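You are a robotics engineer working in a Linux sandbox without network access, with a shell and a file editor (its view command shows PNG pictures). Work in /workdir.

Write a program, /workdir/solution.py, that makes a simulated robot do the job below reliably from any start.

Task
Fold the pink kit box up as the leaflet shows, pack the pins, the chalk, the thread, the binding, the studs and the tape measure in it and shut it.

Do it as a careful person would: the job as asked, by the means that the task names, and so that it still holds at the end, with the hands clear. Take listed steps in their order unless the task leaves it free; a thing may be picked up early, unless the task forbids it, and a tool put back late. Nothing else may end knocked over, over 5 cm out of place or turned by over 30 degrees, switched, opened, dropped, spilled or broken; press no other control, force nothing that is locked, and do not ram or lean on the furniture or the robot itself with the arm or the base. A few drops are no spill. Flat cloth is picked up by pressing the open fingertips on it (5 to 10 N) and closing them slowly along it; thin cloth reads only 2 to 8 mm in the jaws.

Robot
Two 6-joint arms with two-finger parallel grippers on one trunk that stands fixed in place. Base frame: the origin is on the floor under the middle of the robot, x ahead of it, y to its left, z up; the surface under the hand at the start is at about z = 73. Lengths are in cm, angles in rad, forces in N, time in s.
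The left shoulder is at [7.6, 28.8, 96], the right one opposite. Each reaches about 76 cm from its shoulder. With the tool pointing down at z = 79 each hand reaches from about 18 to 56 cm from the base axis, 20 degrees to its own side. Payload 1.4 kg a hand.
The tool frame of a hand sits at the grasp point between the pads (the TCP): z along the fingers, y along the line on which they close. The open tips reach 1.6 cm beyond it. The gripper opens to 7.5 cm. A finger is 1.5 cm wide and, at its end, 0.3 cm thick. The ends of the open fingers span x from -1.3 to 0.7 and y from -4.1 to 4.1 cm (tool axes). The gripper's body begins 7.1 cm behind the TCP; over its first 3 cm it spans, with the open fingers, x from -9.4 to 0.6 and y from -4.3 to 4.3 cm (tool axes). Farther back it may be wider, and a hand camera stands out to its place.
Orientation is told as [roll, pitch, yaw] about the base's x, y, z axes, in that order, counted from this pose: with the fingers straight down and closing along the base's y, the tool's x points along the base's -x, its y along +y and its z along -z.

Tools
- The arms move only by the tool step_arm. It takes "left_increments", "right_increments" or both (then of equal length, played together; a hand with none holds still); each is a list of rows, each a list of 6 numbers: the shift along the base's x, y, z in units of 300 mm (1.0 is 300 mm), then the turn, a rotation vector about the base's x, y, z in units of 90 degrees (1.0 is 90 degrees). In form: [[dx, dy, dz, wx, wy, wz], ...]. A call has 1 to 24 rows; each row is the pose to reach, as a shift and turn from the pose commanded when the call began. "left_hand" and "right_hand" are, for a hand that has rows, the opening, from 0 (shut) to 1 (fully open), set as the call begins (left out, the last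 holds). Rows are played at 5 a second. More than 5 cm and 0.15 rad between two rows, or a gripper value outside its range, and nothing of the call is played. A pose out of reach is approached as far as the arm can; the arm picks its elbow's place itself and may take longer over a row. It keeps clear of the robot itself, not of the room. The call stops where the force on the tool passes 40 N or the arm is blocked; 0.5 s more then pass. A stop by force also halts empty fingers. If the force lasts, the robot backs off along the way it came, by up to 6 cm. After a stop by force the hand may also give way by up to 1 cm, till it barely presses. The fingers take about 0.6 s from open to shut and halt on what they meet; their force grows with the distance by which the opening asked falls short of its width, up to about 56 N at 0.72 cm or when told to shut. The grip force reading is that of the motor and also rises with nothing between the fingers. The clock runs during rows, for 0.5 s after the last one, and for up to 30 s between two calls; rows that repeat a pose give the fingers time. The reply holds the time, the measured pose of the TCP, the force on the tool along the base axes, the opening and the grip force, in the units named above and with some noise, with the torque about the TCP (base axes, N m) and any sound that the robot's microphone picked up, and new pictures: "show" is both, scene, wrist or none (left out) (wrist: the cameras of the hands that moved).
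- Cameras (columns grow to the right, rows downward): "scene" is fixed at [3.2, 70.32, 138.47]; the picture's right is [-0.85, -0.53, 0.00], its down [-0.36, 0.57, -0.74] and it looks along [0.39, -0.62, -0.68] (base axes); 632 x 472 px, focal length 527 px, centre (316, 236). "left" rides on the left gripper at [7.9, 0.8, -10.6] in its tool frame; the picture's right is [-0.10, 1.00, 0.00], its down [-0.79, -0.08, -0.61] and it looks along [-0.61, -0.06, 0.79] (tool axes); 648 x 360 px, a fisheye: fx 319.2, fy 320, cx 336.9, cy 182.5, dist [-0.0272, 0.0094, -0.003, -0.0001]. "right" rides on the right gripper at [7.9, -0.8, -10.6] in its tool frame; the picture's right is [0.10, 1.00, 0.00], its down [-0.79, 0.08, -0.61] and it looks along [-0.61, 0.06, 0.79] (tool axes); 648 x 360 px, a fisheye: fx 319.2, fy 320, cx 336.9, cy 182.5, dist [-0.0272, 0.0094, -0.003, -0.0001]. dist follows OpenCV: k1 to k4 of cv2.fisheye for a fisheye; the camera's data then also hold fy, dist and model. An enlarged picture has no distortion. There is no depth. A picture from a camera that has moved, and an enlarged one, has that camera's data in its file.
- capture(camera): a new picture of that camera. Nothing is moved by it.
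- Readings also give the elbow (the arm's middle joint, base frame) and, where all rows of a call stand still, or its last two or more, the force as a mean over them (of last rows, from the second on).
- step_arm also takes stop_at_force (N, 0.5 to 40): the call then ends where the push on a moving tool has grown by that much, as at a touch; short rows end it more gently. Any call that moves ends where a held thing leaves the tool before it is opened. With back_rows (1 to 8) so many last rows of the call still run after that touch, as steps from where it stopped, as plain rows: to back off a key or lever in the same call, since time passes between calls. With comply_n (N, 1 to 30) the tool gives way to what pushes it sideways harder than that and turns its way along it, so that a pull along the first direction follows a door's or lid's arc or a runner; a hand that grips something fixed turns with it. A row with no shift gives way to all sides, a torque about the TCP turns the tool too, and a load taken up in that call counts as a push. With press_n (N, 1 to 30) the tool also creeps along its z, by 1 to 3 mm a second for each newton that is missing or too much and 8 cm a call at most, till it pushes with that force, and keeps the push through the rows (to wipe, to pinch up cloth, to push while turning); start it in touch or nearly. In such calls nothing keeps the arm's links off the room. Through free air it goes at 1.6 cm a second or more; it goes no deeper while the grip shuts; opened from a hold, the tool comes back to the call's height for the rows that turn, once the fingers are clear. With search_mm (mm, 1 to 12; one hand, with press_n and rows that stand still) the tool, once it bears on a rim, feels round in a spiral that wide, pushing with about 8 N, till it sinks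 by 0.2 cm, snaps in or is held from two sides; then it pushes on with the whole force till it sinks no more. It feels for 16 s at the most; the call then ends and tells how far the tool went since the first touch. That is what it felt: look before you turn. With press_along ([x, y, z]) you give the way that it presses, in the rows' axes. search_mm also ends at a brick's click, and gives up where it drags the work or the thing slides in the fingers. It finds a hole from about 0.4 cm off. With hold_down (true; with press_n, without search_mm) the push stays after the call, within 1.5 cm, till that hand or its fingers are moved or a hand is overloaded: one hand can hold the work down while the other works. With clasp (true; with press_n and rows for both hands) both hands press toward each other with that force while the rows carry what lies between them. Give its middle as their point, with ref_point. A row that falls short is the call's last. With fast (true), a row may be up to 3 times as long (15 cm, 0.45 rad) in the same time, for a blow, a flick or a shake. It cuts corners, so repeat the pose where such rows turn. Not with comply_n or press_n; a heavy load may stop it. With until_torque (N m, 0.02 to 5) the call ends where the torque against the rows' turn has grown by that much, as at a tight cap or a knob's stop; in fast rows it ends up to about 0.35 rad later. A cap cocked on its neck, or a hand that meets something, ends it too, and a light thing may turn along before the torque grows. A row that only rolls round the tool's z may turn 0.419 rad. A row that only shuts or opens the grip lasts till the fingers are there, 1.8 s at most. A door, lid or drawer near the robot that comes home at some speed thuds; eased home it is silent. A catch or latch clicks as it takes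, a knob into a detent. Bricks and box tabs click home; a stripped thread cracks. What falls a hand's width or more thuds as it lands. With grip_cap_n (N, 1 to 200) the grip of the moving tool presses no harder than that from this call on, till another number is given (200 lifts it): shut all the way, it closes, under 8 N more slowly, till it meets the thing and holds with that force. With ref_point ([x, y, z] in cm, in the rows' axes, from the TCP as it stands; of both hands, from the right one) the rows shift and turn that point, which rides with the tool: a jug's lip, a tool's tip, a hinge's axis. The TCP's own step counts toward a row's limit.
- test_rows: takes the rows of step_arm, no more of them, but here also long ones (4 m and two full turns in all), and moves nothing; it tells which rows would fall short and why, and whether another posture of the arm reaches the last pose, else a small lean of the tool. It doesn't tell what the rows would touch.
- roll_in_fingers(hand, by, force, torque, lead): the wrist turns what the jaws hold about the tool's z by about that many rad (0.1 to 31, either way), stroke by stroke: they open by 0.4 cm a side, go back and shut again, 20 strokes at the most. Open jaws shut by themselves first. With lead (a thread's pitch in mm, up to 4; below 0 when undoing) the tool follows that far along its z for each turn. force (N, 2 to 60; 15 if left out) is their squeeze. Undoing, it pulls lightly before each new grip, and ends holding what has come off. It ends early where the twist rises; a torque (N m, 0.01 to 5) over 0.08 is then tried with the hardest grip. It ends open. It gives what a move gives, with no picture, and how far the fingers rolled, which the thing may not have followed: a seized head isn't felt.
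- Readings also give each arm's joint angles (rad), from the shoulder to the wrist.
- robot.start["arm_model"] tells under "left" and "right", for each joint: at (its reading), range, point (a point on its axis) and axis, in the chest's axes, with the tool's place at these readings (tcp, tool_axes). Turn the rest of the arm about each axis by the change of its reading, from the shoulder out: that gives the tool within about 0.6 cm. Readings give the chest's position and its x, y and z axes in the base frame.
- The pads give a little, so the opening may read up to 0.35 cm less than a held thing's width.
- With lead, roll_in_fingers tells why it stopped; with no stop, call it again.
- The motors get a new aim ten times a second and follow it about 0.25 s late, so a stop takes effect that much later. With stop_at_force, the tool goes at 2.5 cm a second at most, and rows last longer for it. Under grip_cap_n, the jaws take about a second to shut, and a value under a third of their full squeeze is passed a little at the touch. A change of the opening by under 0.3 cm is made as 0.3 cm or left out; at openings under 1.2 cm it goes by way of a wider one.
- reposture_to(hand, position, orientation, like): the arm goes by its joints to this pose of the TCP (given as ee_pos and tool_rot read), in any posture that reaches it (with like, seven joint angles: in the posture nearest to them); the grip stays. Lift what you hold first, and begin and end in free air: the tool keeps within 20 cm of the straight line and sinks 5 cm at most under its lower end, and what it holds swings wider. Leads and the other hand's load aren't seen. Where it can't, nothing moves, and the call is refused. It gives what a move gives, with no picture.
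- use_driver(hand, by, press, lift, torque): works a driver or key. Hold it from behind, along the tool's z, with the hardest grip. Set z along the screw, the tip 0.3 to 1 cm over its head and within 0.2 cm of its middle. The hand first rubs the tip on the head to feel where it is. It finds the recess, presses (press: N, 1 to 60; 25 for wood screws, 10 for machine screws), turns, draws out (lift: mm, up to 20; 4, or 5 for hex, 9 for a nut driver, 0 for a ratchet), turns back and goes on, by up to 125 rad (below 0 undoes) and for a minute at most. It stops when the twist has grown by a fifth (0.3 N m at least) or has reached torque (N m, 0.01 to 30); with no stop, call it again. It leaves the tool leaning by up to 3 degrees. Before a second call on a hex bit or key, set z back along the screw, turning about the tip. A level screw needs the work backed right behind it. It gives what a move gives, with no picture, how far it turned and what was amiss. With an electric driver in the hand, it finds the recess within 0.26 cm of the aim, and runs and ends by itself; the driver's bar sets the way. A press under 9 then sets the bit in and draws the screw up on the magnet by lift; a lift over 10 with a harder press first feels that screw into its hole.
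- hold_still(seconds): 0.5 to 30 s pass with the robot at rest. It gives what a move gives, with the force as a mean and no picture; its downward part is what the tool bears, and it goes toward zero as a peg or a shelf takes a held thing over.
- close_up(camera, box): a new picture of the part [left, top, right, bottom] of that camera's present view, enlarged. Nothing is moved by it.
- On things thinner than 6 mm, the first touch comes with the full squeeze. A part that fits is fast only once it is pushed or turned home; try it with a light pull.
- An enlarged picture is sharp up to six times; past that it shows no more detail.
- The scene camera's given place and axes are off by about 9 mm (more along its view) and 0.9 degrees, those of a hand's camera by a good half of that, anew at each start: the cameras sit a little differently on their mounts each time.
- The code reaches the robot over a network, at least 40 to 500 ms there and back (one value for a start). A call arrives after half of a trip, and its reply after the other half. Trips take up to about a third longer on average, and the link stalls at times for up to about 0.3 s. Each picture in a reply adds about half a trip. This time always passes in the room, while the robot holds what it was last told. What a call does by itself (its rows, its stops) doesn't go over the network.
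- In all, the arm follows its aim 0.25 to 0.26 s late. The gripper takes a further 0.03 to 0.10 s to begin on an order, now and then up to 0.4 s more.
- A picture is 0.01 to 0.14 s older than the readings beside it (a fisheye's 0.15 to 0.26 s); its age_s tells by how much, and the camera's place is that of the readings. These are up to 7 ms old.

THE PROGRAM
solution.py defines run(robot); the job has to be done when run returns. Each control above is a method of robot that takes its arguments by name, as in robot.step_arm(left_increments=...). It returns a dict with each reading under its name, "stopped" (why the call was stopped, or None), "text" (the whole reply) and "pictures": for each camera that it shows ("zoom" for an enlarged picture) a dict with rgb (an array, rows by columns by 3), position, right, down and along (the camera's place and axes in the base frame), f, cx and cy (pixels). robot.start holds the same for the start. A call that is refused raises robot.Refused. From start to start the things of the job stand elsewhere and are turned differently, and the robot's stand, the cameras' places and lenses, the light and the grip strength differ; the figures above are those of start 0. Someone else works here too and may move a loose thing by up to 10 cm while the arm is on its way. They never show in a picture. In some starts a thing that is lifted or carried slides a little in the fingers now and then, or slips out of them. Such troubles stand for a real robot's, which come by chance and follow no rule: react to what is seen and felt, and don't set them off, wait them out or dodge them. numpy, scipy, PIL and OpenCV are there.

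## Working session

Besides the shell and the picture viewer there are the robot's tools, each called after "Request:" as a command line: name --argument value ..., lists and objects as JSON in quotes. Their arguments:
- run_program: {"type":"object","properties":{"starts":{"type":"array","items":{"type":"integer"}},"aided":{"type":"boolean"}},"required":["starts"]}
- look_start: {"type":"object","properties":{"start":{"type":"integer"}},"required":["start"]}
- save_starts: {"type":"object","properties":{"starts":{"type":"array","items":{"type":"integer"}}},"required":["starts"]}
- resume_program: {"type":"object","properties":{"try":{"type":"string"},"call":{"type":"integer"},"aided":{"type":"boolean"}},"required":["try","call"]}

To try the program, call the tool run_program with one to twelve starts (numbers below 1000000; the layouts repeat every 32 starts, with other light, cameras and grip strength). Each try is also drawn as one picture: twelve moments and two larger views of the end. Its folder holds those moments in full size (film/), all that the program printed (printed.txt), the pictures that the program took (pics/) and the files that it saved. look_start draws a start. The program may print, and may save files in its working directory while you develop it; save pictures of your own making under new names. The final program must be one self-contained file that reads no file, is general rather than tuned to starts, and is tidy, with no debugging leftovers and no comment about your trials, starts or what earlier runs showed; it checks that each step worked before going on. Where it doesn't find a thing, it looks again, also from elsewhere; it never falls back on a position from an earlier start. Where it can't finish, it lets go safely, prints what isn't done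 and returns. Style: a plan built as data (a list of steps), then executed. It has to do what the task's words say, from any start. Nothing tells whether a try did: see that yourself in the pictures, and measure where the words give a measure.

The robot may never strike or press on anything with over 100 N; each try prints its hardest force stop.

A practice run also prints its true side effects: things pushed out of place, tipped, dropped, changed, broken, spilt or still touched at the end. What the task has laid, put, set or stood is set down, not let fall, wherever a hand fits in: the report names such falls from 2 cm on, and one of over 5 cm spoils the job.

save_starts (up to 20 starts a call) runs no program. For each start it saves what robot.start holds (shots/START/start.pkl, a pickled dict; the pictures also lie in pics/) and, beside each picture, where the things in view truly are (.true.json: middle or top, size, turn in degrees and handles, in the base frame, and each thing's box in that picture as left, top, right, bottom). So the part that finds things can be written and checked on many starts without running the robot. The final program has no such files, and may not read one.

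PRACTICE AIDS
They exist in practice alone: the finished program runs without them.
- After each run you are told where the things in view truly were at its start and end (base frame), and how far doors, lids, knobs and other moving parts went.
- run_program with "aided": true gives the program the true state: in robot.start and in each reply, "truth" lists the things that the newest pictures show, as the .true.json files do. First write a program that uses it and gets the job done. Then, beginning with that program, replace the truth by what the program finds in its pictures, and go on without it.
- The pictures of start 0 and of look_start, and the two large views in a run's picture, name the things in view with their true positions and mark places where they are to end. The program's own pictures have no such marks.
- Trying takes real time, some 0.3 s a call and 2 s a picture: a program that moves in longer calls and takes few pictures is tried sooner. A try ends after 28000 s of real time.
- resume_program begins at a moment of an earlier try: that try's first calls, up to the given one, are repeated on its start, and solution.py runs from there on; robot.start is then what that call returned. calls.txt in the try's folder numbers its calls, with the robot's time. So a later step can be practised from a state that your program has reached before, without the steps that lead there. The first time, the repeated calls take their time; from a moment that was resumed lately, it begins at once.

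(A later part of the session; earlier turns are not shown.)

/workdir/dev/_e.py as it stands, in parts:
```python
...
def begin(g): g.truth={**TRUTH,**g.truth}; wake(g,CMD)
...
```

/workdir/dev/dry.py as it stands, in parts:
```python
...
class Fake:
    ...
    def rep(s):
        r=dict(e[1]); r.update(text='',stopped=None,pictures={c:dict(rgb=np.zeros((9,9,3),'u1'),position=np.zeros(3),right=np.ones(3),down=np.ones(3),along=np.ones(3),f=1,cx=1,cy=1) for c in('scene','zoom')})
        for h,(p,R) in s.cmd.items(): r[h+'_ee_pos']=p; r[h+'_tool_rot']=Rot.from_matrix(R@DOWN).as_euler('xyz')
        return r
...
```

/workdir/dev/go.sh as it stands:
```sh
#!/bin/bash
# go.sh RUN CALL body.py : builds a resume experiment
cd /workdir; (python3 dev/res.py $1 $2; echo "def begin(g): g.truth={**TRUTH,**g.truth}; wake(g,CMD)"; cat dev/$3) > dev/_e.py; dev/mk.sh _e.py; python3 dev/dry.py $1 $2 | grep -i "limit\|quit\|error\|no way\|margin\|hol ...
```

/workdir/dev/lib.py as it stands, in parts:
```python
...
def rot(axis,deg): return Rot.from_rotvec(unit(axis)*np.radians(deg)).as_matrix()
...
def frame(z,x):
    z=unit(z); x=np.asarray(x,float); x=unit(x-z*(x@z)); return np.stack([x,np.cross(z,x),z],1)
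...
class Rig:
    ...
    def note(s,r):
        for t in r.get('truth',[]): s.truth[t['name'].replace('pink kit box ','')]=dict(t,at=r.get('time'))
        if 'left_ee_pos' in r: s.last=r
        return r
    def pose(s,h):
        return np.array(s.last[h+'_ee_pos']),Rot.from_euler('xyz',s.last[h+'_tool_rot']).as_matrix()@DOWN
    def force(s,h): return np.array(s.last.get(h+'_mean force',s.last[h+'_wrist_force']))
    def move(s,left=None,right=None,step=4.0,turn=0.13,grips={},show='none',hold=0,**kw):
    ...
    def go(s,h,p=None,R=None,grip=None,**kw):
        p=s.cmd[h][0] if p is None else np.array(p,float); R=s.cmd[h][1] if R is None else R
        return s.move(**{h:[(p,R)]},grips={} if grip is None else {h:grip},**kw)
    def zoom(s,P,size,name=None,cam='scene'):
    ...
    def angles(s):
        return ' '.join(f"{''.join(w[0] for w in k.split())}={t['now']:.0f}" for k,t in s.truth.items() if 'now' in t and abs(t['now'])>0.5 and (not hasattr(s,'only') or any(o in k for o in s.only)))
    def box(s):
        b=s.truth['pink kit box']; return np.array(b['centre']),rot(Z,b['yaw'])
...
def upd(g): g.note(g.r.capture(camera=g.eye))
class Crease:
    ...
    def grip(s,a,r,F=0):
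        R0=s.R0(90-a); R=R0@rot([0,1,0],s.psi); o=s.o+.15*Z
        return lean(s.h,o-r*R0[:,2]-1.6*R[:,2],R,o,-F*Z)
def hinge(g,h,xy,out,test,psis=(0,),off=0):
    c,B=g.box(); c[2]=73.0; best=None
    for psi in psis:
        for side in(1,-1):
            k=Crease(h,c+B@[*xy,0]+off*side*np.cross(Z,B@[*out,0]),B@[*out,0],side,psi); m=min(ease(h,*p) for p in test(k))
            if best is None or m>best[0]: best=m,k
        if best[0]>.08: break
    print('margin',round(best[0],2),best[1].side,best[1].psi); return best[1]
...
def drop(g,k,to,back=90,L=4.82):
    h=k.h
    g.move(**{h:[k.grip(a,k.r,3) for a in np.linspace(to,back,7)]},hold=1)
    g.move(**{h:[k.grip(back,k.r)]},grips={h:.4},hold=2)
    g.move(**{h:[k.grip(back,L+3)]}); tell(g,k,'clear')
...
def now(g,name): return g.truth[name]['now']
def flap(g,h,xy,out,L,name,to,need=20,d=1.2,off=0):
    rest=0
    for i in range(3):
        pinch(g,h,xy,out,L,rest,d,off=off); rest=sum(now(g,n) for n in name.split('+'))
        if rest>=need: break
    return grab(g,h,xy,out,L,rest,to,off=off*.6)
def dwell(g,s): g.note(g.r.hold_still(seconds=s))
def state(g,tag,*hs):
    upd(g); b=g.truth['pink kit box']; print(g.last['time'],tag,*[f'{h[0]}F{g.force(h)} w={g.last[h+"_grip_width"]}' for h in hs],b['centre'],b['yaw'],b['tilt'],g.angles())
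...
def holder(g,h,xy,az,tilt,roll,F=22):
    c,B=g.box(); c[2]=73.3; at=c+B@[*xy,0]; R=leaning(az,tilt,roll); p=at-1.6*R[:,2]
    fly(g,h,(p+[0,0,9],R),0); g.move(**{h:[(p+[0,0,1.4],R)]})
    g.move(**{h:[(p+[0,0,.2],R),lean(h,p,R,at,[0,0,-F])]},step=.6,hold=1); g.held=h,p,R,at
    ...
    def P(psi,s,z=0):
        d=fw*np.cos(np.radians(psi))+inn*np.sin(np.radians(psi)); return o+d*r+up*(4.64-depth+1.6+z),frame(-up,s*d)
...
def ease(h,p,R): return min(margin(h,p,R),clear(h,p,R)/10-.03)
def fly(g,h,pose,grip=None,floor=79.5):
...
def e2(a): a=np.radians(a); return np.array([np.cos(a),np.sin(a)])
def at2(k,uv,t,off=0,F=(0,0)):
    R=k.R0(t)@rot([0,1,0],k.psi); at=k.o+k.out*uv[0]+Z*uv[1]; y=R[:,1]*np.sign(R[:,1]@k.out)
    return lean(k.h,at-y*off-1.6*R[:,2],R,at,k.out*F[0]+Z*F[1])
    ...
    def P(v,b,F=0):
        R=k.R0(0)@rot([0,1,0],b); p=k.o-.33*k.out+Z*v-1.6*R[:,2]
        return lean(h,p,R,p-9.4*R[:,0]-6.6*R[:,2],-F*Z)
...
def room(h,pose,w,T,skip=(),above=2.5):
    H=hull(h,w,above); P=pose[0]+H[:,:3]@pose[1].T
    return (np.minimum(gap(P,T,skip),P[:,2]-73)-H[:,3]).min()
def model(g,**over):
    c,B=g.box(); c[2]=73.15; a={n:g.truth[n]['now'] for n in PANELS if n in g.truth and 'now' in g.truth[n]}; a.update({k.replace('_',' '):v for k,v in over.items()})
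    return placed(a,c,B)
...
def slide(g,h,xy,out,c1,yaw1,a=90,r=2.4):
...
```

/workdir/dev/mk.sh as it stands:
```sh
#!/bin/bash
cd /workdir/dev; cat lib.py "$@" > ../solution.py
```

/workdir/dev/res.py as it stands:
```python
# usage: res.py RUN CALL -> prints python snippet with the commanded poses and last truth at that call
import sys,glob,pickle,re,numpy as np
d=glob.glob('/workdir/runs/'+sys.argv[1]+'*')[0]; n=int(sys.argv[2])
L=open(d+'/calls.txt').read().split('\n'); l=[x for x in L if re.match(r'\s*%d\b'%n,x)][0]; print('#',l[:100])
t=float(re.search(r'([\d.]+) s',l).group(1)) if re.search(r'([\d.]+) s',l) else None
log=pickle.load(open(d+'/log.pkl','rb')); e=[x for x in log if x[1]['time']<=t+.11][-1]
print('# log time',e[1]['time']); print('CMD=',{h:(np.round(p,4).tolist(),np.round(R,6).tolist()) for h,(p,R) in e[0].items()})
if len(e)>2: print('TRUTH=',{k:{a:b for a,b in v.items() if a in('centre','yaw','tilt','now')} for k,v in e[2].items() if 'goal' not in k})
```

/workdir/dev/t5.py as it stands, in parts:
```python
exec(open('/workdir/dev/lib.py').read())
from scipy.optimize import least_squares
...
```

Request:
resume_program --try "043_start28" --call 226 --aided true

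```text
start 28: the program ran to its end; ended at 734 s after 145 calls; force stops 0; side effects: none; picture: runs/046_start28/film.png
truly, at the start (base frame, cm): pink kit box middle [32.7, 8.0, 73.1], turned -87.0 degrees; pins middle [40.3, -15.1, 74.8], turned -32.0 degrees; pink kit box inside top [32.9, 8.1, 73.3], turned -87.0 degrees; chalk middle [42.8, -28.0, 74.7], turned -42.0 degrees; thread middle [29.7, -29.7, 74.8], turned -28.0 degrees; binding middle [37.5, -35.3, 74.8], turned -39.0 degrees; studs middle [48.1, -20.7, 74.8], turned -36.0 degrees; tape measure middle [35.2, -22.5, 74.8], turned -36.0 degrees; pink kit box front wall middle [22.2, 7.4, 73.1], turned to -0.0 degrees (shut 90.0, open 0.0); pink kit box right front ear middle [22.8, -5.6, 73.1], turned to -0.0 degrees (shut 90.0, open 0.0); small work board middle [38.9, -25.2, 73.4], turned -36.0 degrees; pink kit box right side middle [33.5, -5.0, 73.1], turned to 0.0 degrees (shut 90.0, open 0.0); pink kit box wall top middle [19.4, 7.3, 73.1], turned to -0.0 degrees (shut 90.0, open 0.0); pink kit box inner wall middle [16.7, 7.1, 73.1], turned to -0.0 degrees (shut 90.0, open 0.0); pink kit box back wall middle [43.3, 8.7, 73.1], turned to -0.0 degrees (shut 90.0, open 0.0); pink kit box right back ear middle [44.0, -4.4, 73.1], turned to 0.0 degrees (shut 90.0, open 0.0)
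truly, at the end (base frame, cm): pink kit box middle [56.2, 28.9, 73.2], turned 95.0 degrees; pins middle [40.3, -15.1, 74.8], turned -32.0 degrees; pink kit box inside top [56.0, 28.9, 73.3], turned 95.0 degrees; chalk middle [42.8, -28.0, 74.7], turned -42.0 degrees; thread middle [29.7, -29.7, 74.8], turned -28.0 degrees; binding middle [37.5, -35.3, 74.8], turned -39.0 degrees; studs middle [48.1, -20.7, 74.8], turned -36.0 degrees; tape measure middle [35.2, -22.5, 74.8], turned -36.0 degrees; pink kit box right lid wing middle [34.5, 37.2, 75.0], turned to 93.1 degrees (shut 90.0, open 0.0); pink kit box lid middle [35.6, 27.2, 73.1], turned to 0.0 degrees (shut 90.0, open 0.0); pink kit box lid flap middle [26.0, 26.4, 73.2], turned to 1.1 degrees (shut 90.0, open 0.0); pink kit box right back ear middle [47.8, 36.2, 75.6], turned to 91.6 degrees (shut 90.0, open 0.0); pink kit box back wall middle [45.6, 28.0, 73.1], turned to -0.0 degrees (shut 90.0, open 0.0); pink kit box left lid wing middle [36.1, 17.1, 75.0], turned to 93.5 degrees (shut 90.0, open 0.0); small work board middle [38.9, -25.2, 73.4], turned -36.0 degrees; pink kit box left back ear middle [48.8, 20.3, 75.6], turned to 85.7 degrees (shut 90.0, open 0.0)
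truly, parts that move: pink kit box front wall turns from 90 (shut) to 0 (open) degrees: -0 at the start, -0 to 89.5 on the way, 89.5 at the end; pink kit box right front ear turns from 90 (shut) to 0 (open) degrees: -0 at the start, -0 to 89.6 on the way, 89.6 at the end; pink kit box right side turns from 90 (shut) to 0 (open) degrees: 0 at the start, 0 to 91.6 on the way, 89.9 at the end; pink kit box wall top turns from 90 (shut) to 0 (open) degrees: -0 at the start, -0 to 79.3 on the way, 78.9 at the end; pink kit box inner wall turns from 90 (shut) to 0 (open) degrees: -0 at the start, -0 to 100.1 on the way, 100.1 at the end; pink kit box back wall turns from 90 (shut) to 0 (open) degrees: -0 at the start, -2.3 to 1 on the way, -0 at the end; pink kit box right back ear turns from 90 (shut) to 0 (open) degrees: 0 at the start, -7.8 to 155.5 on the way, 91.6 at the end; pink kit box left side turns from 90 (shut) to 0 (open) degrees: 88.8 at the start, 88.4 to 90.3 on the way, 88.9 at the end
59 G=11.3 Fo=2.8 Fz=18.6 | [56.4, 27.8] 95.0 rbe=92 rlw=1 lbe=86 llw=21
603.1 rolled u=-0.96 v=-0.23 t=40 w=3.53 G=5.8 Fo=5.2 Fz=16.3 | [56.5, 27.9] 94.0 rbe=92 rlw=1 lbe=86 llw=69
607.1 let u=-3.45 v=8.06 t=1 w=6.83 G=0.0 Fo=-2.0 Fz=-0.9 | [56.5, 27.9] 94.0 rbe=92 rlw=1 lbe=86 llw=34
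margin 0.26 -1 -10
613.2 under u=0.31 v=2.35 t=-39 w=2.95 G=0.1 Fo=2.9 Fz=0.0 | [56.5, 27.9] 94.0 rbe=92 rlw=1 lbe=86 llw=34
614.3 near u=1.05 v=1.53 t=-40 w=1.4 G=0.0 Fo=-1.3 Fz=0.4 | [56.6, 28.2] 93.0 rbe=92 rlw=1 lbe=86 llw=34
616.1 grip u=1.40 v=1.61 t=-41 w=0.22 G=49.4 Fo=-3.8 Fz=2.4 | [56.6, 28.1] 94.0 rbe=92 rlw=1 lbe=86 llw=49
617.5 align u=1.21 v=1.57 t=-40 w=0.21 G=49.8 Fo=3.4 Fz=4.6 | [56.6, 28.0] 93.0 rbe=92 rlw=1 lbe=86 llw=50
623.0 over u=-1.78 v=-0.02 t=64 w=0.21 G=49.6 Fo=1.9 Fz=10.8 | [55.9, 29.4] 97.0 rbe=92 rlw=1 lbe=86 llw=156 lf=1
643.8 dwelt [55.9, 29.4, 73.2] 97.0 0 rbe=92 rlw=1 lbe=86 llw=156 lf=1
649.5 clear u=-1.80 v=6.75 t=2 w=3.01 G=0.1 Fo=-0.2 Fz=-2.2 | [56.3, 28.3] 95.0 rbe=92 rlw=1 lbe=86 llw=94 lf=1
margin 0.63 1 0
663.3 squeeze u=0.09 v=0.00 t=-1 w=4.11 G=5.9 Fo=2.9 Fz=16.0 | [56.3, 28.3] 95.0 rbe=92 rlw=1 lbe=86 llw=94 lf=1
666.4 rolled u=-0.39 v=0.45 t=41 w=3.58 G=11.3 Fo=5.4 Fz=18.1 | [56.4, 28.2] 95.0 rbe=92 rlw=44 lbe=86 llw=94 lf=1
670.4 let u=-3.46 v=7.85 t=0 w=6.78 G=0.1 Fo=-1.5 Fz=-1.7 | [56.3, 28.2] 95.0 rbe=92 rlw=19 lbe=86 llw=94 lf=1
margin 0.63 1 0
683.1 squeeze u=-0.13 v=-0.01 t=-1 w=4.05 G=4.7 Fo=3.1 Fz=17.0 | [56.3, 28.2] 95.0 rbe=92 rlw=19 lbe=86 llw=94 lf=1
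685.6 rolled u=-0.56 v=0.39 t=42 w=3.46 G=7.0 Fo=7.3 Fz=20.0 | [56.3, 28.2] 95.0 rbe=92 rlw=64 lbe=86 llw=94 lf=1
689.6 let u=-3.51 v=7.93 t=0 w=6.76 G=0.0 Fo=-0.6 Fz=-1.2 | [56.3, 28.1] 95.0 rbe=92 rlw=30 lbe=86 llw=94 lf=1
margin 0.35 1 0
695.9 under u=0.21 v=2.12 t=-40 w=2.88 G=0.1 Fo=0.6 Fz=-0.9 | [56.3, 28.1] 95.0 rbe=92 rlw=30 lbe=86 llw=94 lf=1
697.0 near u=1.14 v=1.50 t=-40 w=1.38 G=0.1 Fo=-1.6 Fz=0.7 | [56.6, 27.6] 96.0 rbe=92 rlw=30 lbe=86 llw=94 lf=1
698.7 grip u=1.49 v=1.61 t=-42 w=0.2 G=50.0 Fo=-2.6 Fz=2.6 | [56.5, 27.7] 96.0 rbe=92 rlw=45 lbe=86 llw=94 lf=1
700.1 align u=1.26 v=1.63 t=-40 w=0.2 G=50.0 Fo=3.7 Fz=3.9 | [56.5, 27.7] 96.0 rbe=92 rlw=46 lbe=86 llw=94 lf=1
707.2 over u=-2.13 v=1.20 t=67 w=0.2 G=50.1 Fo=-0.1 Fz=8.8 | [56.4, 29.2] 96.0 rbe=92 rlw=156 lbe=86 llw=94 lf=1
728.0 dwelt [56.4, 29.2, 73.2] 96.0 0 rbe=92 rlw=156 lbe=86 llw=94 lf=1
733.7 clear u=-1.87 v=6.98 t=2 w=3.0 G=0.1 Fo=1.7 Fz=-1.8 | [56.2, 28.9] 95.0 rbe=92 rlw=93 lbe=86 llw=94 lf=1
```

```bash
cd /workdir
tail -2 runs/046_start28/calls.txt
cat >> dev/lib.py <<'E'
def wallgrip(g,h,xy,out,psis,r=2.6,L=4.82,cap=40,F=0):
    k=hinge(g,h,xy,out,lambda k:[k.grip(90,r),k.grip(90,r+6)],psis); k.r=r; P=k.grip(90,r)
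    fly(g,h,(P[0]+5*Z,P[1]),.45); g.move(**{h:[P]},step=1.5); g.move(**{h:[P]},grips={h:0},grip_cap_n=cap,hold=4)
    if F: g.move(**{h:[k.grip(90,r,F)]},step=1)
    return k
E
cat > dev/e23.py <<'E'
def main(g):
    begin(g); g.only=('lid','back wall')
    slide(g,'left',(-10.65,-1),(-1,0),(37,14),0,89)
    k=flap(g,'left',(0,28.22),(0,1),3.92,'lid flap',158,d=1.0,off=3.5); dwell(g,25); state(g,'dwelt'); drop(g,k,158,94,3.92)
    g.zoom([37,25,75],45,'z0')
E
dev/go.sh 046 371 e23.py
```

```text
370 733.7 s step_arm
371 733.8 s capture
margin 0.3 -1 -20
margin -0.02 -1 0
margin -0.02 -1 0
margin -0.02 -1 0
margin -0.27 1 30
LIMIT left [22.68 24.66 78.96] [-0.66  0.41  3.16 -0.73  0.76  0.93] -2.7146599123324022
QUIT
cpu 0.3
```

```bash
cd /workdir; sed -i "s/r=dict(e\[1\]); r.update/r=dict(e[1]); r.pop('truth',0); r.update/" dev/dry.py; dev/go.sh 046 371 e23.py
```

```text
margin 0.3 -1 -20
margin 0.62 1 0
margin 0.62 1 0
margin 0.62 1 0
margin 0.19 1 0
cpu 0.3
```

Request:
resume_program --try "046_start28" --call 371 --aided true

```text
start 28: the program ran to its end; ended at 843 s after 59 calls; force stops 0; side effects: none; picture: runs/047_start28/film.png
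truly, at the start (base frame, cm): pink kit box middle [32.7, 8.0, 73.1], turned -87.0 degrees; pins middle [40.3, -15.1, 74.8], turned -32.0 degrees; pink kit box inside top [32.9, 8.1, 73.3], turned -87.0 degrees; chalk middle [42.8, -28.0, 74.7], turned -42.0 degrees; thread middle [29.7, -29.7, 74.8], turned -28.0 degrees; binding middle [37.5, -35.3, 74.8], turned -39.0 degrees; studs middle [48.1, -20.7, 74.8], turned -36.0 degrees; tape measure middle [35.2, -22.5, 74.8], turned -36.0 degrees; pink kit box front wall middle [22.2, 7.4, 73.1], turned to -0.0 degrees (shut 90.0, open 0.0); pink kit box right front ear middle [22.8, -5.6, 73.1], turned to -0.0 degrees (shut 90.0, open 0.0); small work board middle [38.9, -25.2, 73.4], turned -36.0 degrees; pink kit box right side middle [33.5, -5.0, 73.1], turned to 0.0 degrees (shut 90.0, open 0.0); pink kit box wall top middle [19.4, 7.3, 73.1], turned to -0.0 degrees (shut 90.0, open 0.0); pink kit box inner wall middle [16.7, 7.1, 73.1], turned to -0.0 degrees (shut 90.0, open 0.0); pink kit box back wall middle [43.3, 8.7, 73.1], turned to -0.0 degrees (shut 90.0, open 0.0); pink kit box right back ear middle [44.0, -4.4, 73.1], turned to 0.0 degrees (shut 90.0, open 0.0)
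truly, at the end (base frame, cm): pink kit box middle [37.4, 13.5, 73.1], turned -4.0 degrees; pins middle [40.3, -15.1, 74.8], turned -32.0 degrees; pink kit box inside top [37.4, 13.6, 73.3], turned -4.0 degrees; chalk middle [42.8, -28.0, 74.7], turned -42.0 degrees; thread middle [29.7, -29.7, 74.8], turned -28.0 degrees; binding middle [37.5, -35.3, 74.8], turned -39.0 degrees; studs middle [48.1, -20.7, 74.8], turned -36.0 degrees; tape measure middle [35.2, -22.5, 74.8], turned -36.0 degrees; pink kit box lid flap middle [39.1, 41.6, 75.1], turned to 90.3 degrees (shut 90.0, open 0.0); pink kit box lid middle [38.7, 34.0, 73.1], turned to -0.0 degrees (shut 90.0, open 0.0); pink kit box left lid wing middle [28.6, 35.0, 75.0], turned to 93.4 degrees (shut 90.0, open 0.0); pink kit box right lid wing middle [48.8, 33.7, 75.0], turned to 93.0 degrees (shut 90.0, open 0.0); pink kit box back wall middle [38.0, 24.0, 73.1], turned to -0.0 degrees (shut 90.0, open 0.0); pink kit box left back ear middle [29.9, 22.0, 75.5], turned to 85.6 degrees (shut 90.0, open 0.0); small work board middle [38.9, -25.2, 73.4], turned -36.0 degrees; pink kit box right back ear middle [45.8, 20.7, 75.6], turned to 91.5 degrees (shut 90.0, open 0.0)
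truly, parts that move: pink kit box front wall turns from 90 (shut) to 0 (open) degrees: -0 at the start, -0 to 89.5 on the way, 89.5 at the end; pink kit box right front ear turns from 90 (shut) to 0 (open) degrees: -0 at the start, -0 to 89.6 on the way, 89.6 at the end; pink kit box right side turns from 90 (shut) to 0 (open) degrees: 0 at the start, 0 to 91.6 on the way, 89.9 at the end; pink kit box wall top turns from 90 (shut) to 0 (open) degrees: -0 at the start, -0 to 79.3 on the way, 78.6 at the end; pink kit box inner wall turns from 90 (shut) to 0 (open) degrees: -0 at the start, -0 to 100.4 on the way, 100.4 at the end; pink kit box back wall turns from 90 (shut) to 0 (open) degrees: -0 at the start, -2.3 to 3.1 on the way, -0 at the end; pink kit box right back ear turns from 90 (shut) to 0 (open) degrees: 0 at the start, -7.8 to 155.5 on the way, 91.5 at the end; pink kit box left side turns from 90 (shut) to 0 (open) degrees: 88.8 at the start, 88.4 to 90.3 on the way, 90.2 at the end
wake [array([0.17, 0.15, 0.12]), array([0.02, 0.15, 0.19])]
margin 0.3 -1 -20
751.1 slid lF[-0.5  1.2 -2.8] w=3.01 [38.2, 13.5, 73.2] -3.0 0 rlw=93 llw=94 lf=1
margin 0.81 1 0
767.6 squeeze u=0.10 v=-0.01 t=-1 w=3.99 G=5.9 Fo=3.2 Fz=17.2 | [38.2, 13.4] -3.0 rlw=93 llw=94 lf=1
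770.2 rolled u=-0.41 v=0.51 t=41 w=3.69 G=6.2 Fo=6.7 Fz=18.1 | [38.2, 13.3] -3.0 rlw=93 llw=94 lf=44
774.2 let u=-3.43 v=8.06 t=0 w=6.79 G=0.1 Fo=-1.1 Fz=0.5 | [38.2, 13.2] -3.0 rlw=93 llw=94 lf=17
margin 0.8 1 0
787.1 squeeze u=0.10 v=-0.05 t=-1 w=4.08 G=8.6 Fo=3.9 Fz=18.1 | [38.1, 13.4] -3.0 rlw=93 llw=94 lf=18
790.1 rolled u=-0.34 v=0.57 t=42 w=3.43 G=10.2 Fo=5.8 Fz=17.9 | [38.1, 13.1] -3.0 rlw=93 llw=94 lf=62
794.2 let u=-3.44 v=8.05 t=0 w=6.83 G=0.0 Fo=-2.4 Fz=-1.0 | [38.0, 12.9] -2.0 rlw=93 llw=94 lf=30
margin 0.15 1 0
800.0 under u=0.15 v=2.06 t=-40 w=2.93 G=0.1 Fo=1.5 Fz=-0.1 | [38.0, 12.9] -2.0 rlw=93 llw=94 lf=30
801.2 near u=1.17 v=1.49 t=-40 w=1.44 G=0.0 Fo=-1.9 Fz=1.0 | [38.1, 12.4] -2.0 rlw=93 l=1 llw=93 lf=30
802.9 grip u=1.65 v=1.39 t=-41 w=0.22 G=50.3 Fo=-0.8 Fz=1.4 | [38.2, 12.7] -2.0 rlw=93 llw=93 lf=45
804.3 align u=1.28 v=1.38 t=-40 w=0.22 G=50.2 Fo=4.3 Fz=4.2 | [38.3, 12.5] -2.0 rlw=93 llw=93 lf=47
811.2 over u=-2.27 v=1.52 t=64 w=0.23 G=50.3 Fo=6.1 Fz=10.8 | [39.7, 13.1] -1.0 bw=1 rlw=93 llw=93 lf=151
837.0 dwelt [39.7, 13.1, 73.1] -1.0 0 rlw=93 llw=93 lf=151
842.7 clear u=-2.09 v=6.65 t=4 w=3.02 G=0.0 Fo=0.6 Fz=-0.8 | [37.4, 13.5] -4.0 rlw=93 llw=93 lf=90
```

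```bash
cd /workdir
tail -1 runs/047_start28/calls.txt
cat >> dev/lib.py <<'E'
def edge(th,beta=None):
    b=np.interp(th,(0,100,135,180),(0,62,86,90)) if beta is None else beta
    return np.array([8.16,.15])+4.82*e2(b)+15.24*e2(th)
def lift(g,h,to=60):
    k=wallgrip(g,h,(0,28.22),(0,1),(0,),r=1.9); k.o=k.o-28.22*k.out
    W=lambda th:at2(k,edge(th)+1.9*e2(th+90),-th)
    g.move(**{h:[W(t) for t in np.linspace(0,to,12)]},hold=1); state(g,'lifted',h); dwell(g,8)
    g.move(**{h:[W(t) for t in np.linspace(to,.5*to,6)]},hold=1)
    g.move(**{h:[W(.5*to)]},grips={h:.4},hold=2); p,R=g.cmd[h]; g.go(h,p-5*R[:,2]); state(g,'let',h); return k
def push(g,k,th0):
    h=k.h
    def W(th,back=0,F=0):
        a=max(th,64); t=np.interp(th,(110,180),(45,10)); return at2(k,edge(th)-2.6*e2(a)+(.4+back)*e2(a-90),t,0,(0,-F))
    P=W(th0,2.5); g.go(h,g.cmd[h][0]+[0,0,4]); fly(g,h,(P[0]-9*P[1][:,2],P[1]),0,88); g.move(**{h:[P]})
    for a,b in((th0,80),(80,115),(115,130),(130,145),(145,160),(160,166),(166,172),(172,180)):
        g.move(**{h:[W(t) for t in np.linspace(a,b,int((b-a)/4)+2)]},hold=1,step=1); state(g,'at%d'%b,h)
        if b in(130,160,172): g.zoom([37,14,80],32,'z%d'%b)
        if b==145:
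            p,R=g.pose('right'); g.go('right',p+[0,0,.3],R,grip=.3,hold=2); g.go('right',p-8*R[:,2]); g.go('right',p-16*R[:,2]); state(g,'alone',h)
    for F in(6,14,22):
        g.move(**{h:[W(180,0,F)]},step=.7,hold=3); state(g,'press',h)
    g.move(**{h:[W(180),W(180,7)]},step=1.5,hold=2); dwell(g,3); state(g,'up',h); g.zoom([37,14,80],32,'z200')
E
cat > dev/e24.py <<'E'
def main(g):
    begin(g); g.only=('lid','back','side')
    c,B=g.box(); c[2]=73; best=None
    for side in(1,-1):
        for psi in(40,-40):
            k=Crease('right',c+B@[-10.65,-3.5,0],B@[-1,0,0],side,psi); P=k.grip(90,3.0)
            if P[1][1,2]>0: print(side,psi,ease('right',*P),room('right',P,.3,model(g),('left side',)))
            if P[1][1,2]>0 and (best is None or ease('right',*P)>best[0]): best=ease('right',*P),k
    k=best[1]; P=k.grip(90,3.0)
    fly(g,'right',(P[0]+6*Z,P[1]),.4); g.move(right=[P],step=1.5); g.move(right=[P],grips={'right':0},grip_cap_n=40,hold=4); g.move(right=[k.grip(90,3.0,5)],step=1); state(g,'holder','right')
    k=lift(g,'left'); push(g,k,now(g,'lid')+now(g,'back wall'))
E
dev/go.sh 047 430 e24.py; python3 dev/dry.py 047 430 | head -4
```

```text
430 843.1 s close_up
842.7 holder rF[-0.2  0.3 -0.7] w=0.0 [37.4, 13.5, 73.1] -4.0 0 rs=90 rbe=92 rlw=93 ls=90 lbe=86 llw=93 lf=90
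margin 0.66 1 0
NO WAY left
QUIT
cpu 0.2
wake [array([-0., -0., -0.]), array([0., 0., 0.])]
1 -40 0.3049703940037751 1.132704117596372
-1 40 -0.6188939184114695 0.0
842.7 holder rF[-0.2  0.3 -0.7] w=0.0 [37.4, 13.5, 73.1] -4.0 0 rs=90 rbe=92 rlw=93 ls=90 lbe=86 llw=93 lf=90
```

```bash
cd /workdir; sed -i "s/fly(g,h,(P\[0\]-9\*P\[1\]\[:,2\],P\[1\]),0,88); g.move(\*\*{h:\[P\]})/p,R=g.cmd[h]; g.move(**{h:[(p+[0,0,3],R),(P[0]-4*P[1][:,2]+[0,0,8],P[1])]},grips={h:0}); g.move(**{h:[P]})/" dev/lib.py; dev/go.sh 047 430 e24.py
```

```text
842.7 holder rF[-0.2  0.3 -0.7] w=0.0 [37.4, 13.5, 73.1] -4.0 0 rs=90 rbe=92 rlw=93 ls=90 lbe=86 llw=93 lf=90
margin 0.66 1 0
LIMIT left [39.75 47.06 81.5 ] [-0.63  1.29  0.68  1.75  1.   -0.87] 19.712213540773377
QUIT
cpu 0.0
```

```bash
cd /workdir; sed -i "s/push(g,k,now(g,'lid')+now(g,'back wall'))/push(g,k,max(25,now(g,'lid')+now(g,'back wall')))/" dev/e24.py; dev/go.sh 047 430 e24.py
```

```text
842.7 holder rF[-0.2  0.3 -0.7] w=0.0 [37.4, 13.5, 73.1] -4.0 0 rs=90 rbe=92 rlw=93 ls=90 lbe=86 llw=93 lf=90
margin 0.66 1 0
LIMIT left [39.64 45.47 89.23] [-0.61  1.13  0.67  1.89  0.99 -0.85] 21.346205100044234
QUIT
cpu 0.1
```

```bash
cd /workdir; sed -i "s/a=max(th,64); t=np.interp(th,(110,180),(45,10))/t=np.interp(th,(30,100,180),(18,32,10)); a=max(th,109-t)/" dev/lib.py; dev/go.sh 047 430 e24.py
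```

```text
842.7 holder rF[-0.2  0.3 -0.7] w=0.0 [37.4, 13.5, 73.1] -4.0 0 rs=90 rbe=92 rlw=93 ls=90 lbe=86 llw=93 lf=90
margin 0.66 1 0
cpu 0.1
```

Request:
resume_program --try "047_start28" --call 430 --aided true

```text
start 28: the program ran to its end; ended at 923 s after 60 calls; force stops 0; side effects: kit box lid is still touched; picture: runs/048_start28/film.png
truly, at the start (base frame, cm): pink kit box middle [32.7, 8.0, 73.1], turned -87.0 degrees; pins middle [40.3, -15.1, 74.8], turned -32.0 degrees; pink kit box inside top [32.9, 8.1, 73.3], turned -87.0 degrees; chalk middle [42.8, -28.0, 74.7], turned -42.0 degrees; thread middle [29.7, -29.7, 74.8], turned -28.0 degrees; binding middle [37.5, -35.3, 74.8], turned -39.0 degrees; studs middle [48.1, -20.7, 74.8], turned -36.0 degrees; tape measure middle [35.2, -22.5, 74.8], turned -36.0 degrees; pink kit box front wall middle [22.2, 7.4, 73.1], turned to -0.0 degrees (shut 90.0, open 0.0); pink kit box right front ear middle [22.8, -5.6, 73.1], turned to -0.0 degrees (shut 90.0, open 0.0); small work board middle [38.9, -25.2, 73.4], turned -36.0 degrees; pink kit box right side middle [33.5, -5.0, 73.1], turned to 0.0 degrees (shut 90.0, open 0.0); pink kit box wall top middle [19.4, 7.3, 73.1], turned to -0.0 degrees (shut 90.0, open 0.0); pink kit box inner wall middle [16.7, 7.1, 73.1], turned to -0.0 degrees (shut 90.0, open 0.0); pink kit box back wall middle [43.3, 8.7, 73.1], turned to -0.0 degrees (shut 90.0, open 0.0); pink kit box right back ear middle [44.0, -4.4, 73.1], turned to 0.0 degrees (shut 90.0, open 0.0)
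truly, at the end (base frame, cm): pink kit box middle [35.6, 1.3, 76.1], turned -15.0 degrees; pink kit box inside top [35.6, 1.4, 76.3], turned -15.0 degrees; pink kit box back wall middle [37.7, 8.9, 81.4], turned to 63.2 degrees (shut 90.0, open 0.0); pink kit box lid middle [37.4, 7.9, 91.3], turned to 15.7 degrees (shut 90.0, open 0.0); pink kit box left back ear middle [29.6, 9.7, 81.1], turned to 88.6 degrees (shut 90.0, open 0.0); pink kit box left lid wing middle [27.1, 8.8, 91.3], turned to 93.5 degrees (shut 90.0, open 0.0); pink kit box right back ear middle [44.9, 5.3, 81.1], turned to 91.4 degrees (shut 90.0, open 0.0); pink kit box left side middle [25.0, 3.3, 78.3], turned to 89.8 degrees (shut 90.0, open 0.0); pink kit box right lid wing middle [46.6, 3.4, 91.3], turned to 93.0 degrees (shut 90.0, open 0.0); pink kit box lid flap middle [36.5, 4.7, 98.9], turned to 78.1 degrees (shut 90.0, open 0.0); pink kit box wall top middle [33.1, -7.4, 77.8], turned to 78.3 degrees (shut 90.0, open 0.0); pink kit box right side middle [45.6, -2.3, 78.3], turned to 89.3 degrees (shut 90.0, open 0.0); pink kit box inner wall middle [33.4, -6.3, 75.8], turned to 100.6 degrees (shut 90.0, open 0.0); pink kit box front wall middle [33.3, -6.9, 75.4], turned to 89.5 degrees (shut 90.0, open 0.0); small work board middle [38.9, -25.2, 73.4], turned -36.0 degrees
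truly, parts that move: pink kit box front wall turns from 90 (shut) to 0 (open) degrees: -0 at the start, -0 to 89.6 on the way, 89.5 at the end; pink kit box right front ear turns from 90 (shut) to 0 (open) degrees: -0 at the start, -0 to 89.6 on the way, 89.6 at the end; pink kit box right side turns from 90 (shut) to 0 (open) degrees: 0 at the start, 0 to 89.9 on the way, 89.3 at the end; pink kit box wall top turns from 90 (shut) to 0 (open) degrees: -0 at the start, -0 to 78.6 on the way, 78.3 at the end; pink kit box inner wall turns from 90 (shut) to 0 (open) degrees: -0 at the start, -0 to 100.6 on the way, 100.6 at the end; pink kit box back wall turns from 90 (shut) to 0 (open) degrees: -0 at the start, -0.2 to 84.6 on the way, 63.2 at the end; pink kit box right back ear turns from 90 (shut) to 0 (open) degrees: 0 at the start, 0 to 91.6 on the way, 91.4 at the end; pink kit box right lid wing turns from 90 (shut) to 0 (open) degrees: 93.1 at the start, 93 to 93.1 on the way, 93 at the end
wake [array([0.29, 0.09, 0.31]), array([0.04, 0.14, 0.18])]
1 -40 0.3049703940037751 1.132704117596372
-1 40 -0.6188939184114695 0.0
855.0 holder rF[0.2 1.6 6.3] w=0.21 [37.7, 13.4, 73.2] -4.0 0 rs=90 rbe=92 rlw=93 ls=90 lbe=86 llw=93 lf=90
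margin 0.66 1 0
863.6 lifted lF[-3.1  2.9  0.3] w=0.21 [37.7, 13.3, 73.2] -4.0 0 rs=90 rbe=92 rlw=93 ls=90 l=14 lbe=86 llw=93 lf=93
876.7 let lF[-2.6  1.1 -1.5] w=3.01 [37.7, 13.3, 73.3] -4.0 1 rs=90 rbe=92 rlw=93 ls=90 l=-1 lbe=86 llw=93 lf=90
888.7 at80 lF[-0.2  2.  -0.2] w=0.0 [37.8, 13.1, 73.1] -5.0 0 rs=90 rbe=92 bw=16 rlw=93 ls=90 l=11 lbe=88 llw=93 lf=90
893.4 at115 lF[1.6 0.8 0.9] w=0.0 [37.8, 13.1, 73.1] -5.0 0 rs=90 rbe=92 bw=16 rlw=93 ls=90 l=13 lbe=90 llw=93 lf=90
896.1 at130 lF[3.6 7.1 5.5] w=0.0 [37.8, 13.1, 73.1] -5.0 0 rs=90 rbe=92 bw=16 rlw=93 ls=90 l=25 lbe=90 llw=93 lf=90
898.7 at145 lF[ 1.  13.5 17.4] w=0.0 [37.9, 12.9, 73.1] -6.0 0 rs=90 rbe=92 bw=16 rlw=93 ls=90 l=25 lbe=90 llw=94 lf=90
902.3 alone lF[1.1 0.2 2.5] w=0.0 [35.2, 1.5, 73.1] -14.0 0 rs=90 rbe=92 bw=69 rlw=93 ls=90 l=16 lbe=88 llw=94 lf=78
904.2 at160 lF[ 2.6 -0.3  1.8] w=0.0 [35.2, 1.5, 73.1] -14.0 0 rs=89 rbe=91 bw=75 rlw=93 ls=90 l=19 lbe=89 llw=94 lf=78
906.2 at166 lF[-1.5  1.9  0.8] w=0.0 [35.2, 1.5, 73.1] -14.0 0 rs=89 rbe=91 bw=78 rlw=93 ls=90 l=19 lbe=89 llw=94 lf=78
907.8 at172 lF[-3.4  2.8  1.3] w=0.0 [35.2, 1.5, 73.1] -14.0 0 rs=89 rbe=91 bw=80 rlw=93 ls=90 l=18 lbe=89 llw=94 lf=78
909.9 at180 lF[0.1 1.3 2.1] w=0.0 [35.2, 1.5, 73.1] -14.0 0 rs=89 rbe=91 bw=85 rlw=93 ls=90 l=17 lbe=89 llw=94 lf=78
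911.9 press lF[-1.78  1.76  1.97] w=0.0 [35.2, 1.5, 73.1] -13.0 0 rs=89 rbe=91 bw=84 rlw=93 ls=90 l=19 lbe=89 llw=94 lf=78
913.8 press lF[-1.03  1.47  1.15] w=0.0 [35.1, 1.4, 73.2] -13.0 0 rs=89 rbe=91 bw=83 rlw=93 ls=90 l=19 lbe=89 llw=94 lf=78
915.8 press lF[0.8  1.19 2.25] w=0.0 [35.0, 1.4, 73.1] -12.0 0 rs=89 rbe=91 bw=82 rlw=93 ls=90 l=19 lbe=89 llw=94 lf=78
922.3 up lF[ 0.57  0.19 -0.99] w=0.0 [35.6, 1.3, 76.1] -15.0 21 rs=89 rbe=91 bw=63 rlw=93 ls=90 l=16 lbe=89 llw=94 lf=78
```

View /workdir/runs/048_start28/film.png

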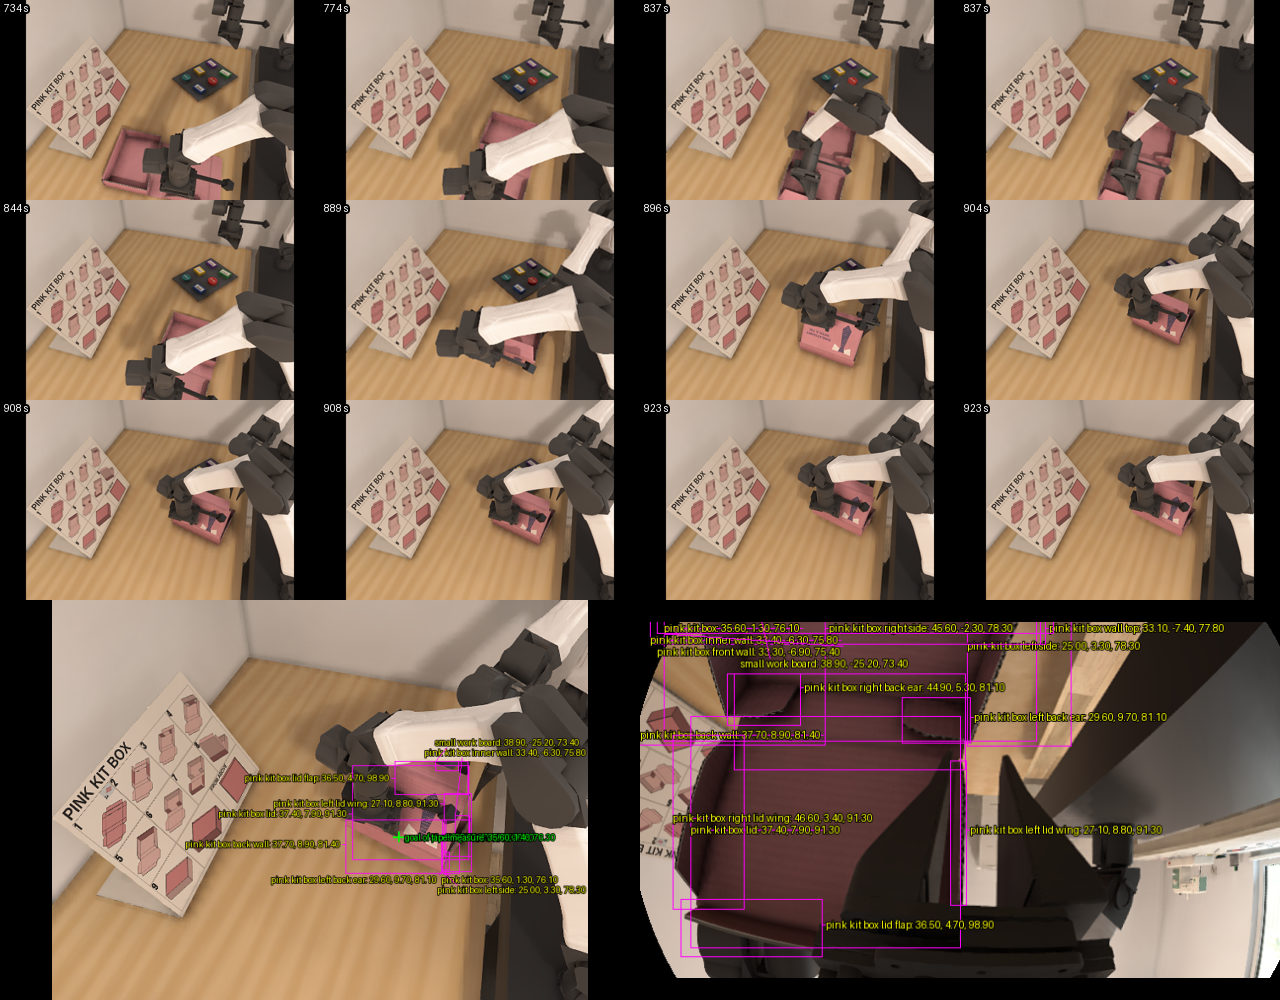

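```bash
cd /workdir
python3 - <<'E'
import json,glob,numpy as np
np.set_printoptions(precision=0,suppress=True,linewidth=200)
f=sorted(glob.glob('/workdir/shots/0/pics/*true.json')); print(f)
for s in range(32):
    T={}
    for f in glob.glob(f'/workdir/shots/{s}/pics/*true.json'):
        j=json.load(open(f)); j=j if isinstance(j,list) else j.get('things',j)
        for t in j: T[t['name']]=t
    it=[np.array(T[n]['centre'][:2]) for n in('pins','chalk','thread','binding','studs','tape measure') if n in T]
    r=np.array([np.hypot(*(p-[6,-30])) for p in it]); rl=np.array([np.hypot(*(p-[6,30])) for p in it])
    b=T.get('small work board',{}); x=T.get('pink kit box',{})
    print(s,'box',np.array(x['centre'][:2]),x['yaw'],'board',np.array(b.get('centre',[0,0])[:2]),b.get('yaw'),'rR',r,'minx',round(min(p[0] for p in it)),[k for k in T if 'kit box' not in k and k not in('pins','chalk','thread','binding','studs','tape measure','small work board')])
E
```

```text
['/workdir/shots/0/pics/000_left.true.json', '/workdir/shots/0/pics/000_right.true.json', '/workdir/shots/0/pics/000_scene.true.json']
0 box [34. 25.] -103.0 board [ 44. -27.] -160.0 rR [46. 34. 42. 32. 38. 43.] minx 37 []
1 box [35.  8.] -21.0 board [ 34. -29.] 117.0 rR [24. 27. 39. 35. 18. 31.] minx 24 []
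2 box [33. 26.] 11.0 board [0 0] None rR [68. 56. 51. 47. 64. 59.] minx 48 []
3 box [36. 22.] -50.0 board [ 38. -13.] 26.0 rR [33. 41. 33. 42. 42. 32.] minx 30 []
4 box [30. 17.] -55.0 board [0 0] None rR [42. 53. 60. 61. 44. 51.] minx 40 []
5 box [32. 27.] -19.0 board [ 35. -19.] 96.0 rR [21. 33. 39. 41. 25. 30.] minx 26 []
6 box [34. 22.] -94.0 board [ 44. -19.] 174.0 rR [41. 35. 48. 40. 32. 43.] minx 38 []
7 box [30.  9.] -71.0 board [ 40. -23.] 58.0 rR [25. 38. 39. 45. 33. 32.] minx 30 []
8 box [36. 25.] 16.0 board [ 45. -22.] 110.0 rR [33. 40. 50. 49. 31. 41.] minx 35 []
9 box [38. 15.] -76.0 board [ 44. -26.] -53.0 rR [44. 41. 28. 34. 48. 36.] minx 34 []
10 box [42. 19.] -75.0 board [0 0] None rR [56. 45. 39. 36. 54. 47.] minx 38 []
11 box [41. 19.] -90.0 board [ 40. -15.] -13.0 rR [40. 41. 29. 37. 47. 34.] minx 34 []
12 box [43. 24.] 11.0 board [ 50. -21.] 150.0 rR [44. 42. 55. 49. 36. 49.] minx 42 []
13 box [53. 20.] 25.0 board [0 0] None rR [55. 42. 42. 35. 50. 48.] minx 40 []
14 box [37. 20.] -60.0 board [ 42. -28.] -107.0 rR [46. 35. 30. 26. 44. 38.] minx 32 []
15 box [42. 11.] -33.0 board [ 37. -27.] 171.0 rR [35. 27. 39. 31. 26. 36.] minx 31 []
16 box [37. 13.] -98.0 board [ 43. -28.] 29.0 rR [30. 42. 38. 46. 39. 33.] minx 35 []
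17 box [41. 14.] 56.0 board [ 31. -26.] 136.0 rR [23. 23. 36. 31. 16. 29.] minx 22 []
18 box [42. 15.] -88.0 board [ 51. -17.] -61.0 rR [55. 48. 37. 40. 57. 46.] minx 41 []
19 box [48. 24.] 43.0 board [0 0] None rR [37. 50. 51. 57. 44. 44.] minx 39 []
20 box [39. 12.] -82.0 board [ 32. -19.] -172.0 rR [32. 24. 36. 28. 23. 33.] minx 26 []
21 box [44. 19.] 28.0 board [ 34. -24.] -77.0 rR [37. 29. 20. 20. 38. 28.] minx 24 []
22 box [52. 24.] -15.0 board [ 44. -15.] 172.0 rR [41. 36. 49. 42. 32. 45.] minx 38 []
23 box [37. 20.] -67.0 board [ 34. -23.] -157.0 rR [36. 24. 34. 24. 27. 34.] minx 26 []
24 box [46. 26.] -22.0 board [ 46. -23.] 13.0 rR [37. 46. 38. 47. 46. 36.] minx 40 []
25 box [48. 25.] 155.0 board [ 47. -27.] -62.0 rR [48. 44. 31. 36. 52. 40.] minx 37 []
26 box [39. 23.] 47.0 board [ 37. -17.] 167.0 rR [34. 30. 43. 36. 25. 37.] minx 30 []
27 box [38. 19.] 8.0 board [ 50. -23.] -98.0 rR [55. 44. 38. 35. 52. 46.] minx 41 []
28 box [33.  8.] -87.0 board [ 39. -25.] -36.0 rR [37. 37. 24. 32. 43. 30.] minx 30 []
29 box [32. 20.] -62.0 board [ 45. -16.] -92.0 rR [51. 40. 36. 31. 48. 43.] minx 36 []
30 box [33. 22.] -18.0 board [ 45. -18.] 116.0 rR [33. 40. 50. 49. 31. 42.] minx 35 []
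31 box [35. 15.] -63.0 board [0 0] None rR [27. 37. 45. 46. 29. 36.] minx 30 []
```

```bash
cd /workdir; cat >> dev/lib.py <<'E'
SLOTS={'pins':(-6.2,3.4),'chalk':(0,3.4),'thread':(6.1,3.4),'binding':(-6.3,-3),'studs':(-.4,-3),'tape measure':(5.9,-3)}
def pack(g,n):
    h='right'; t=g.truth[n]; c,B=g.box(); c[2]=73.3; P=np.array([*t['centre'][:2],73.9]); best=None
    for s1 in(0,180):
        for s2 in(90,-90):
            for psi in(0,6,12):
                def pose(P,yaw):
                    R0=frame(-Z,rot(Z,yaw)@[1,0,0]); R=R0@rot([0,1,0],-psi); return P+1.0*R0[:,0]+.6*Z-1.6*R[:,2],R
                a=pose(P,t['yaw']+s1); b=pose(c+B@[*SLOTS[n],0],g.truth['pink kit box']['yaw']+s2)
                m=min(ease(h,p+z*Z,R) for p,R in(a,b) for z in(0,7)); sc=min(m,.15)-psi/300
                if best is None or sc>best[0]: best=sc,a,b,psi
    _,a,b,psi=best; print(n,'margin',round(_,2),psi,'room',room(h,b,4.5,model(g),('floor',),1).round(1))
    fly(g,h,(a[0]+6*Z,a[1]),6.6/7.5); g.move(right=[a],step=1.5,hold=1); g.move(right=[a],grips={h:0},grip_cap_n=20,hold=5); w=g.last['right_grip_width']
    g.move(right=[(a[0]+7*Z,a[1])]); fly(g,h,(b[0]+7*Z,b[1])); g.move(right=[(b[0]+.4*Z,b[1])],step=1.5,hold=1); print(' w',w,'err',g.pose(h)[0]-b[0],g.force(h))
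    g.move(right=[(b[0]+.3*Z,b[1])],grips={h:(w+.9)/7.5},hold=2); g.move(right=[(b[0]+7*Z,b[1])])
def state(g,tag,*hs):
    upd(g); g.note(g.r.capture(camera='scene')); b=g.truth['pink kit box']; print(g.last['time'],tag,*[f'{h[0]}F{g.force(h)} w={g.last[h+"_grip_width"]}' for h in hs],b['centre'],b['yaw'],b['tilt'],g.angles())
E
python3 - <<'E'
s=open('/workdir/dev/lib.py').read()
s=s.replace("for a,b in((th0,80),(80,115),(115,130),(130,145),(145,160),(160,166),(166,172),(172,180)):","for a,b in((th0,80),(80,118),(118,130),(130,145),(145,160),(160,166),(166,172),(172,180)):")
s=s.replace("""        if b==145:
            p,R=g.pose('right'); g.go('right',p+[0,0,.3],R,grip=.3,hold=2); g.go('right',p-8*R[:,2]); g.go('right',p-16*R[:,2]); state(g,'alone',h)""","""        if b==118:
            p,R=g.pose('right'); g.go('right',p+[0,0,.3],R,grip=.3,hold=2); g.go('right',p+3.5*Z-k.out*.6); g.go('right',p+5*Z-14*k.out); state(g,'alone',h)""")
open('/workdir/dev/lib.py','w').write(s)
E
cat > dev/e24.py <<'E'
def main(g):
    begin(g); g.only=('lid','back wall')
    p,R=g.cmd['left']; g.go('left',p+8*Z)
    for n in SLOTS: pack(g,n)
    g.zoom([37,14,76],30,'z0')
    wallgrip(g,'right',(2,-7.85),(0,-1),(0,),r=2.4,F=5); state(g,'holder','right')
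    k=lift(g,'left'); push(g,k,max(25,now(g,'lid')+now(g,'back wall')))
E
dev/go.sh 047 430 e24.py
```

```text
pins margin 0.11 12 room 0.4
chalk margin -8.6 0 room 1.9
LIMIT right [ 43.54 -28.67  82.1 ] [ 0.12  0.45  1.94  0.76  1.57 -2.29] 16.688226895113736
QUIT
cpu 0.1
```

```bash
cd /workdir; sed -i "s/    p,R=g.cmd\['left'\]; g.go('left',p+8\*Z)/    slide(g,'left',(0,-7.85),(0,-1),(30,7),-12); fly(g,'left',(np.array([30,35,90.]),DOWN))/" dev/e24.py; dev/go.sh 047 430 e24.py
```

```text
margin 0.35 -1 0
pins margin 0.15 0 room 0.4
chalk margin 0.15 0 room 1.4
thread margin 0.13 6 room 0.5
binding margin 0.01 0 room 0.3
studs margin 0.15 0 room 1.9
tape measure margin 0.15 0 room 0.7
margin 0.49 -1 0
842.7 holder rF[-0.2  0.3 -0.7] w=0.0 [30, 7, 73.1] -12 0 rlw=93 llw=93 lf=90
margin 0.76 1 0
cpu 0.5
```

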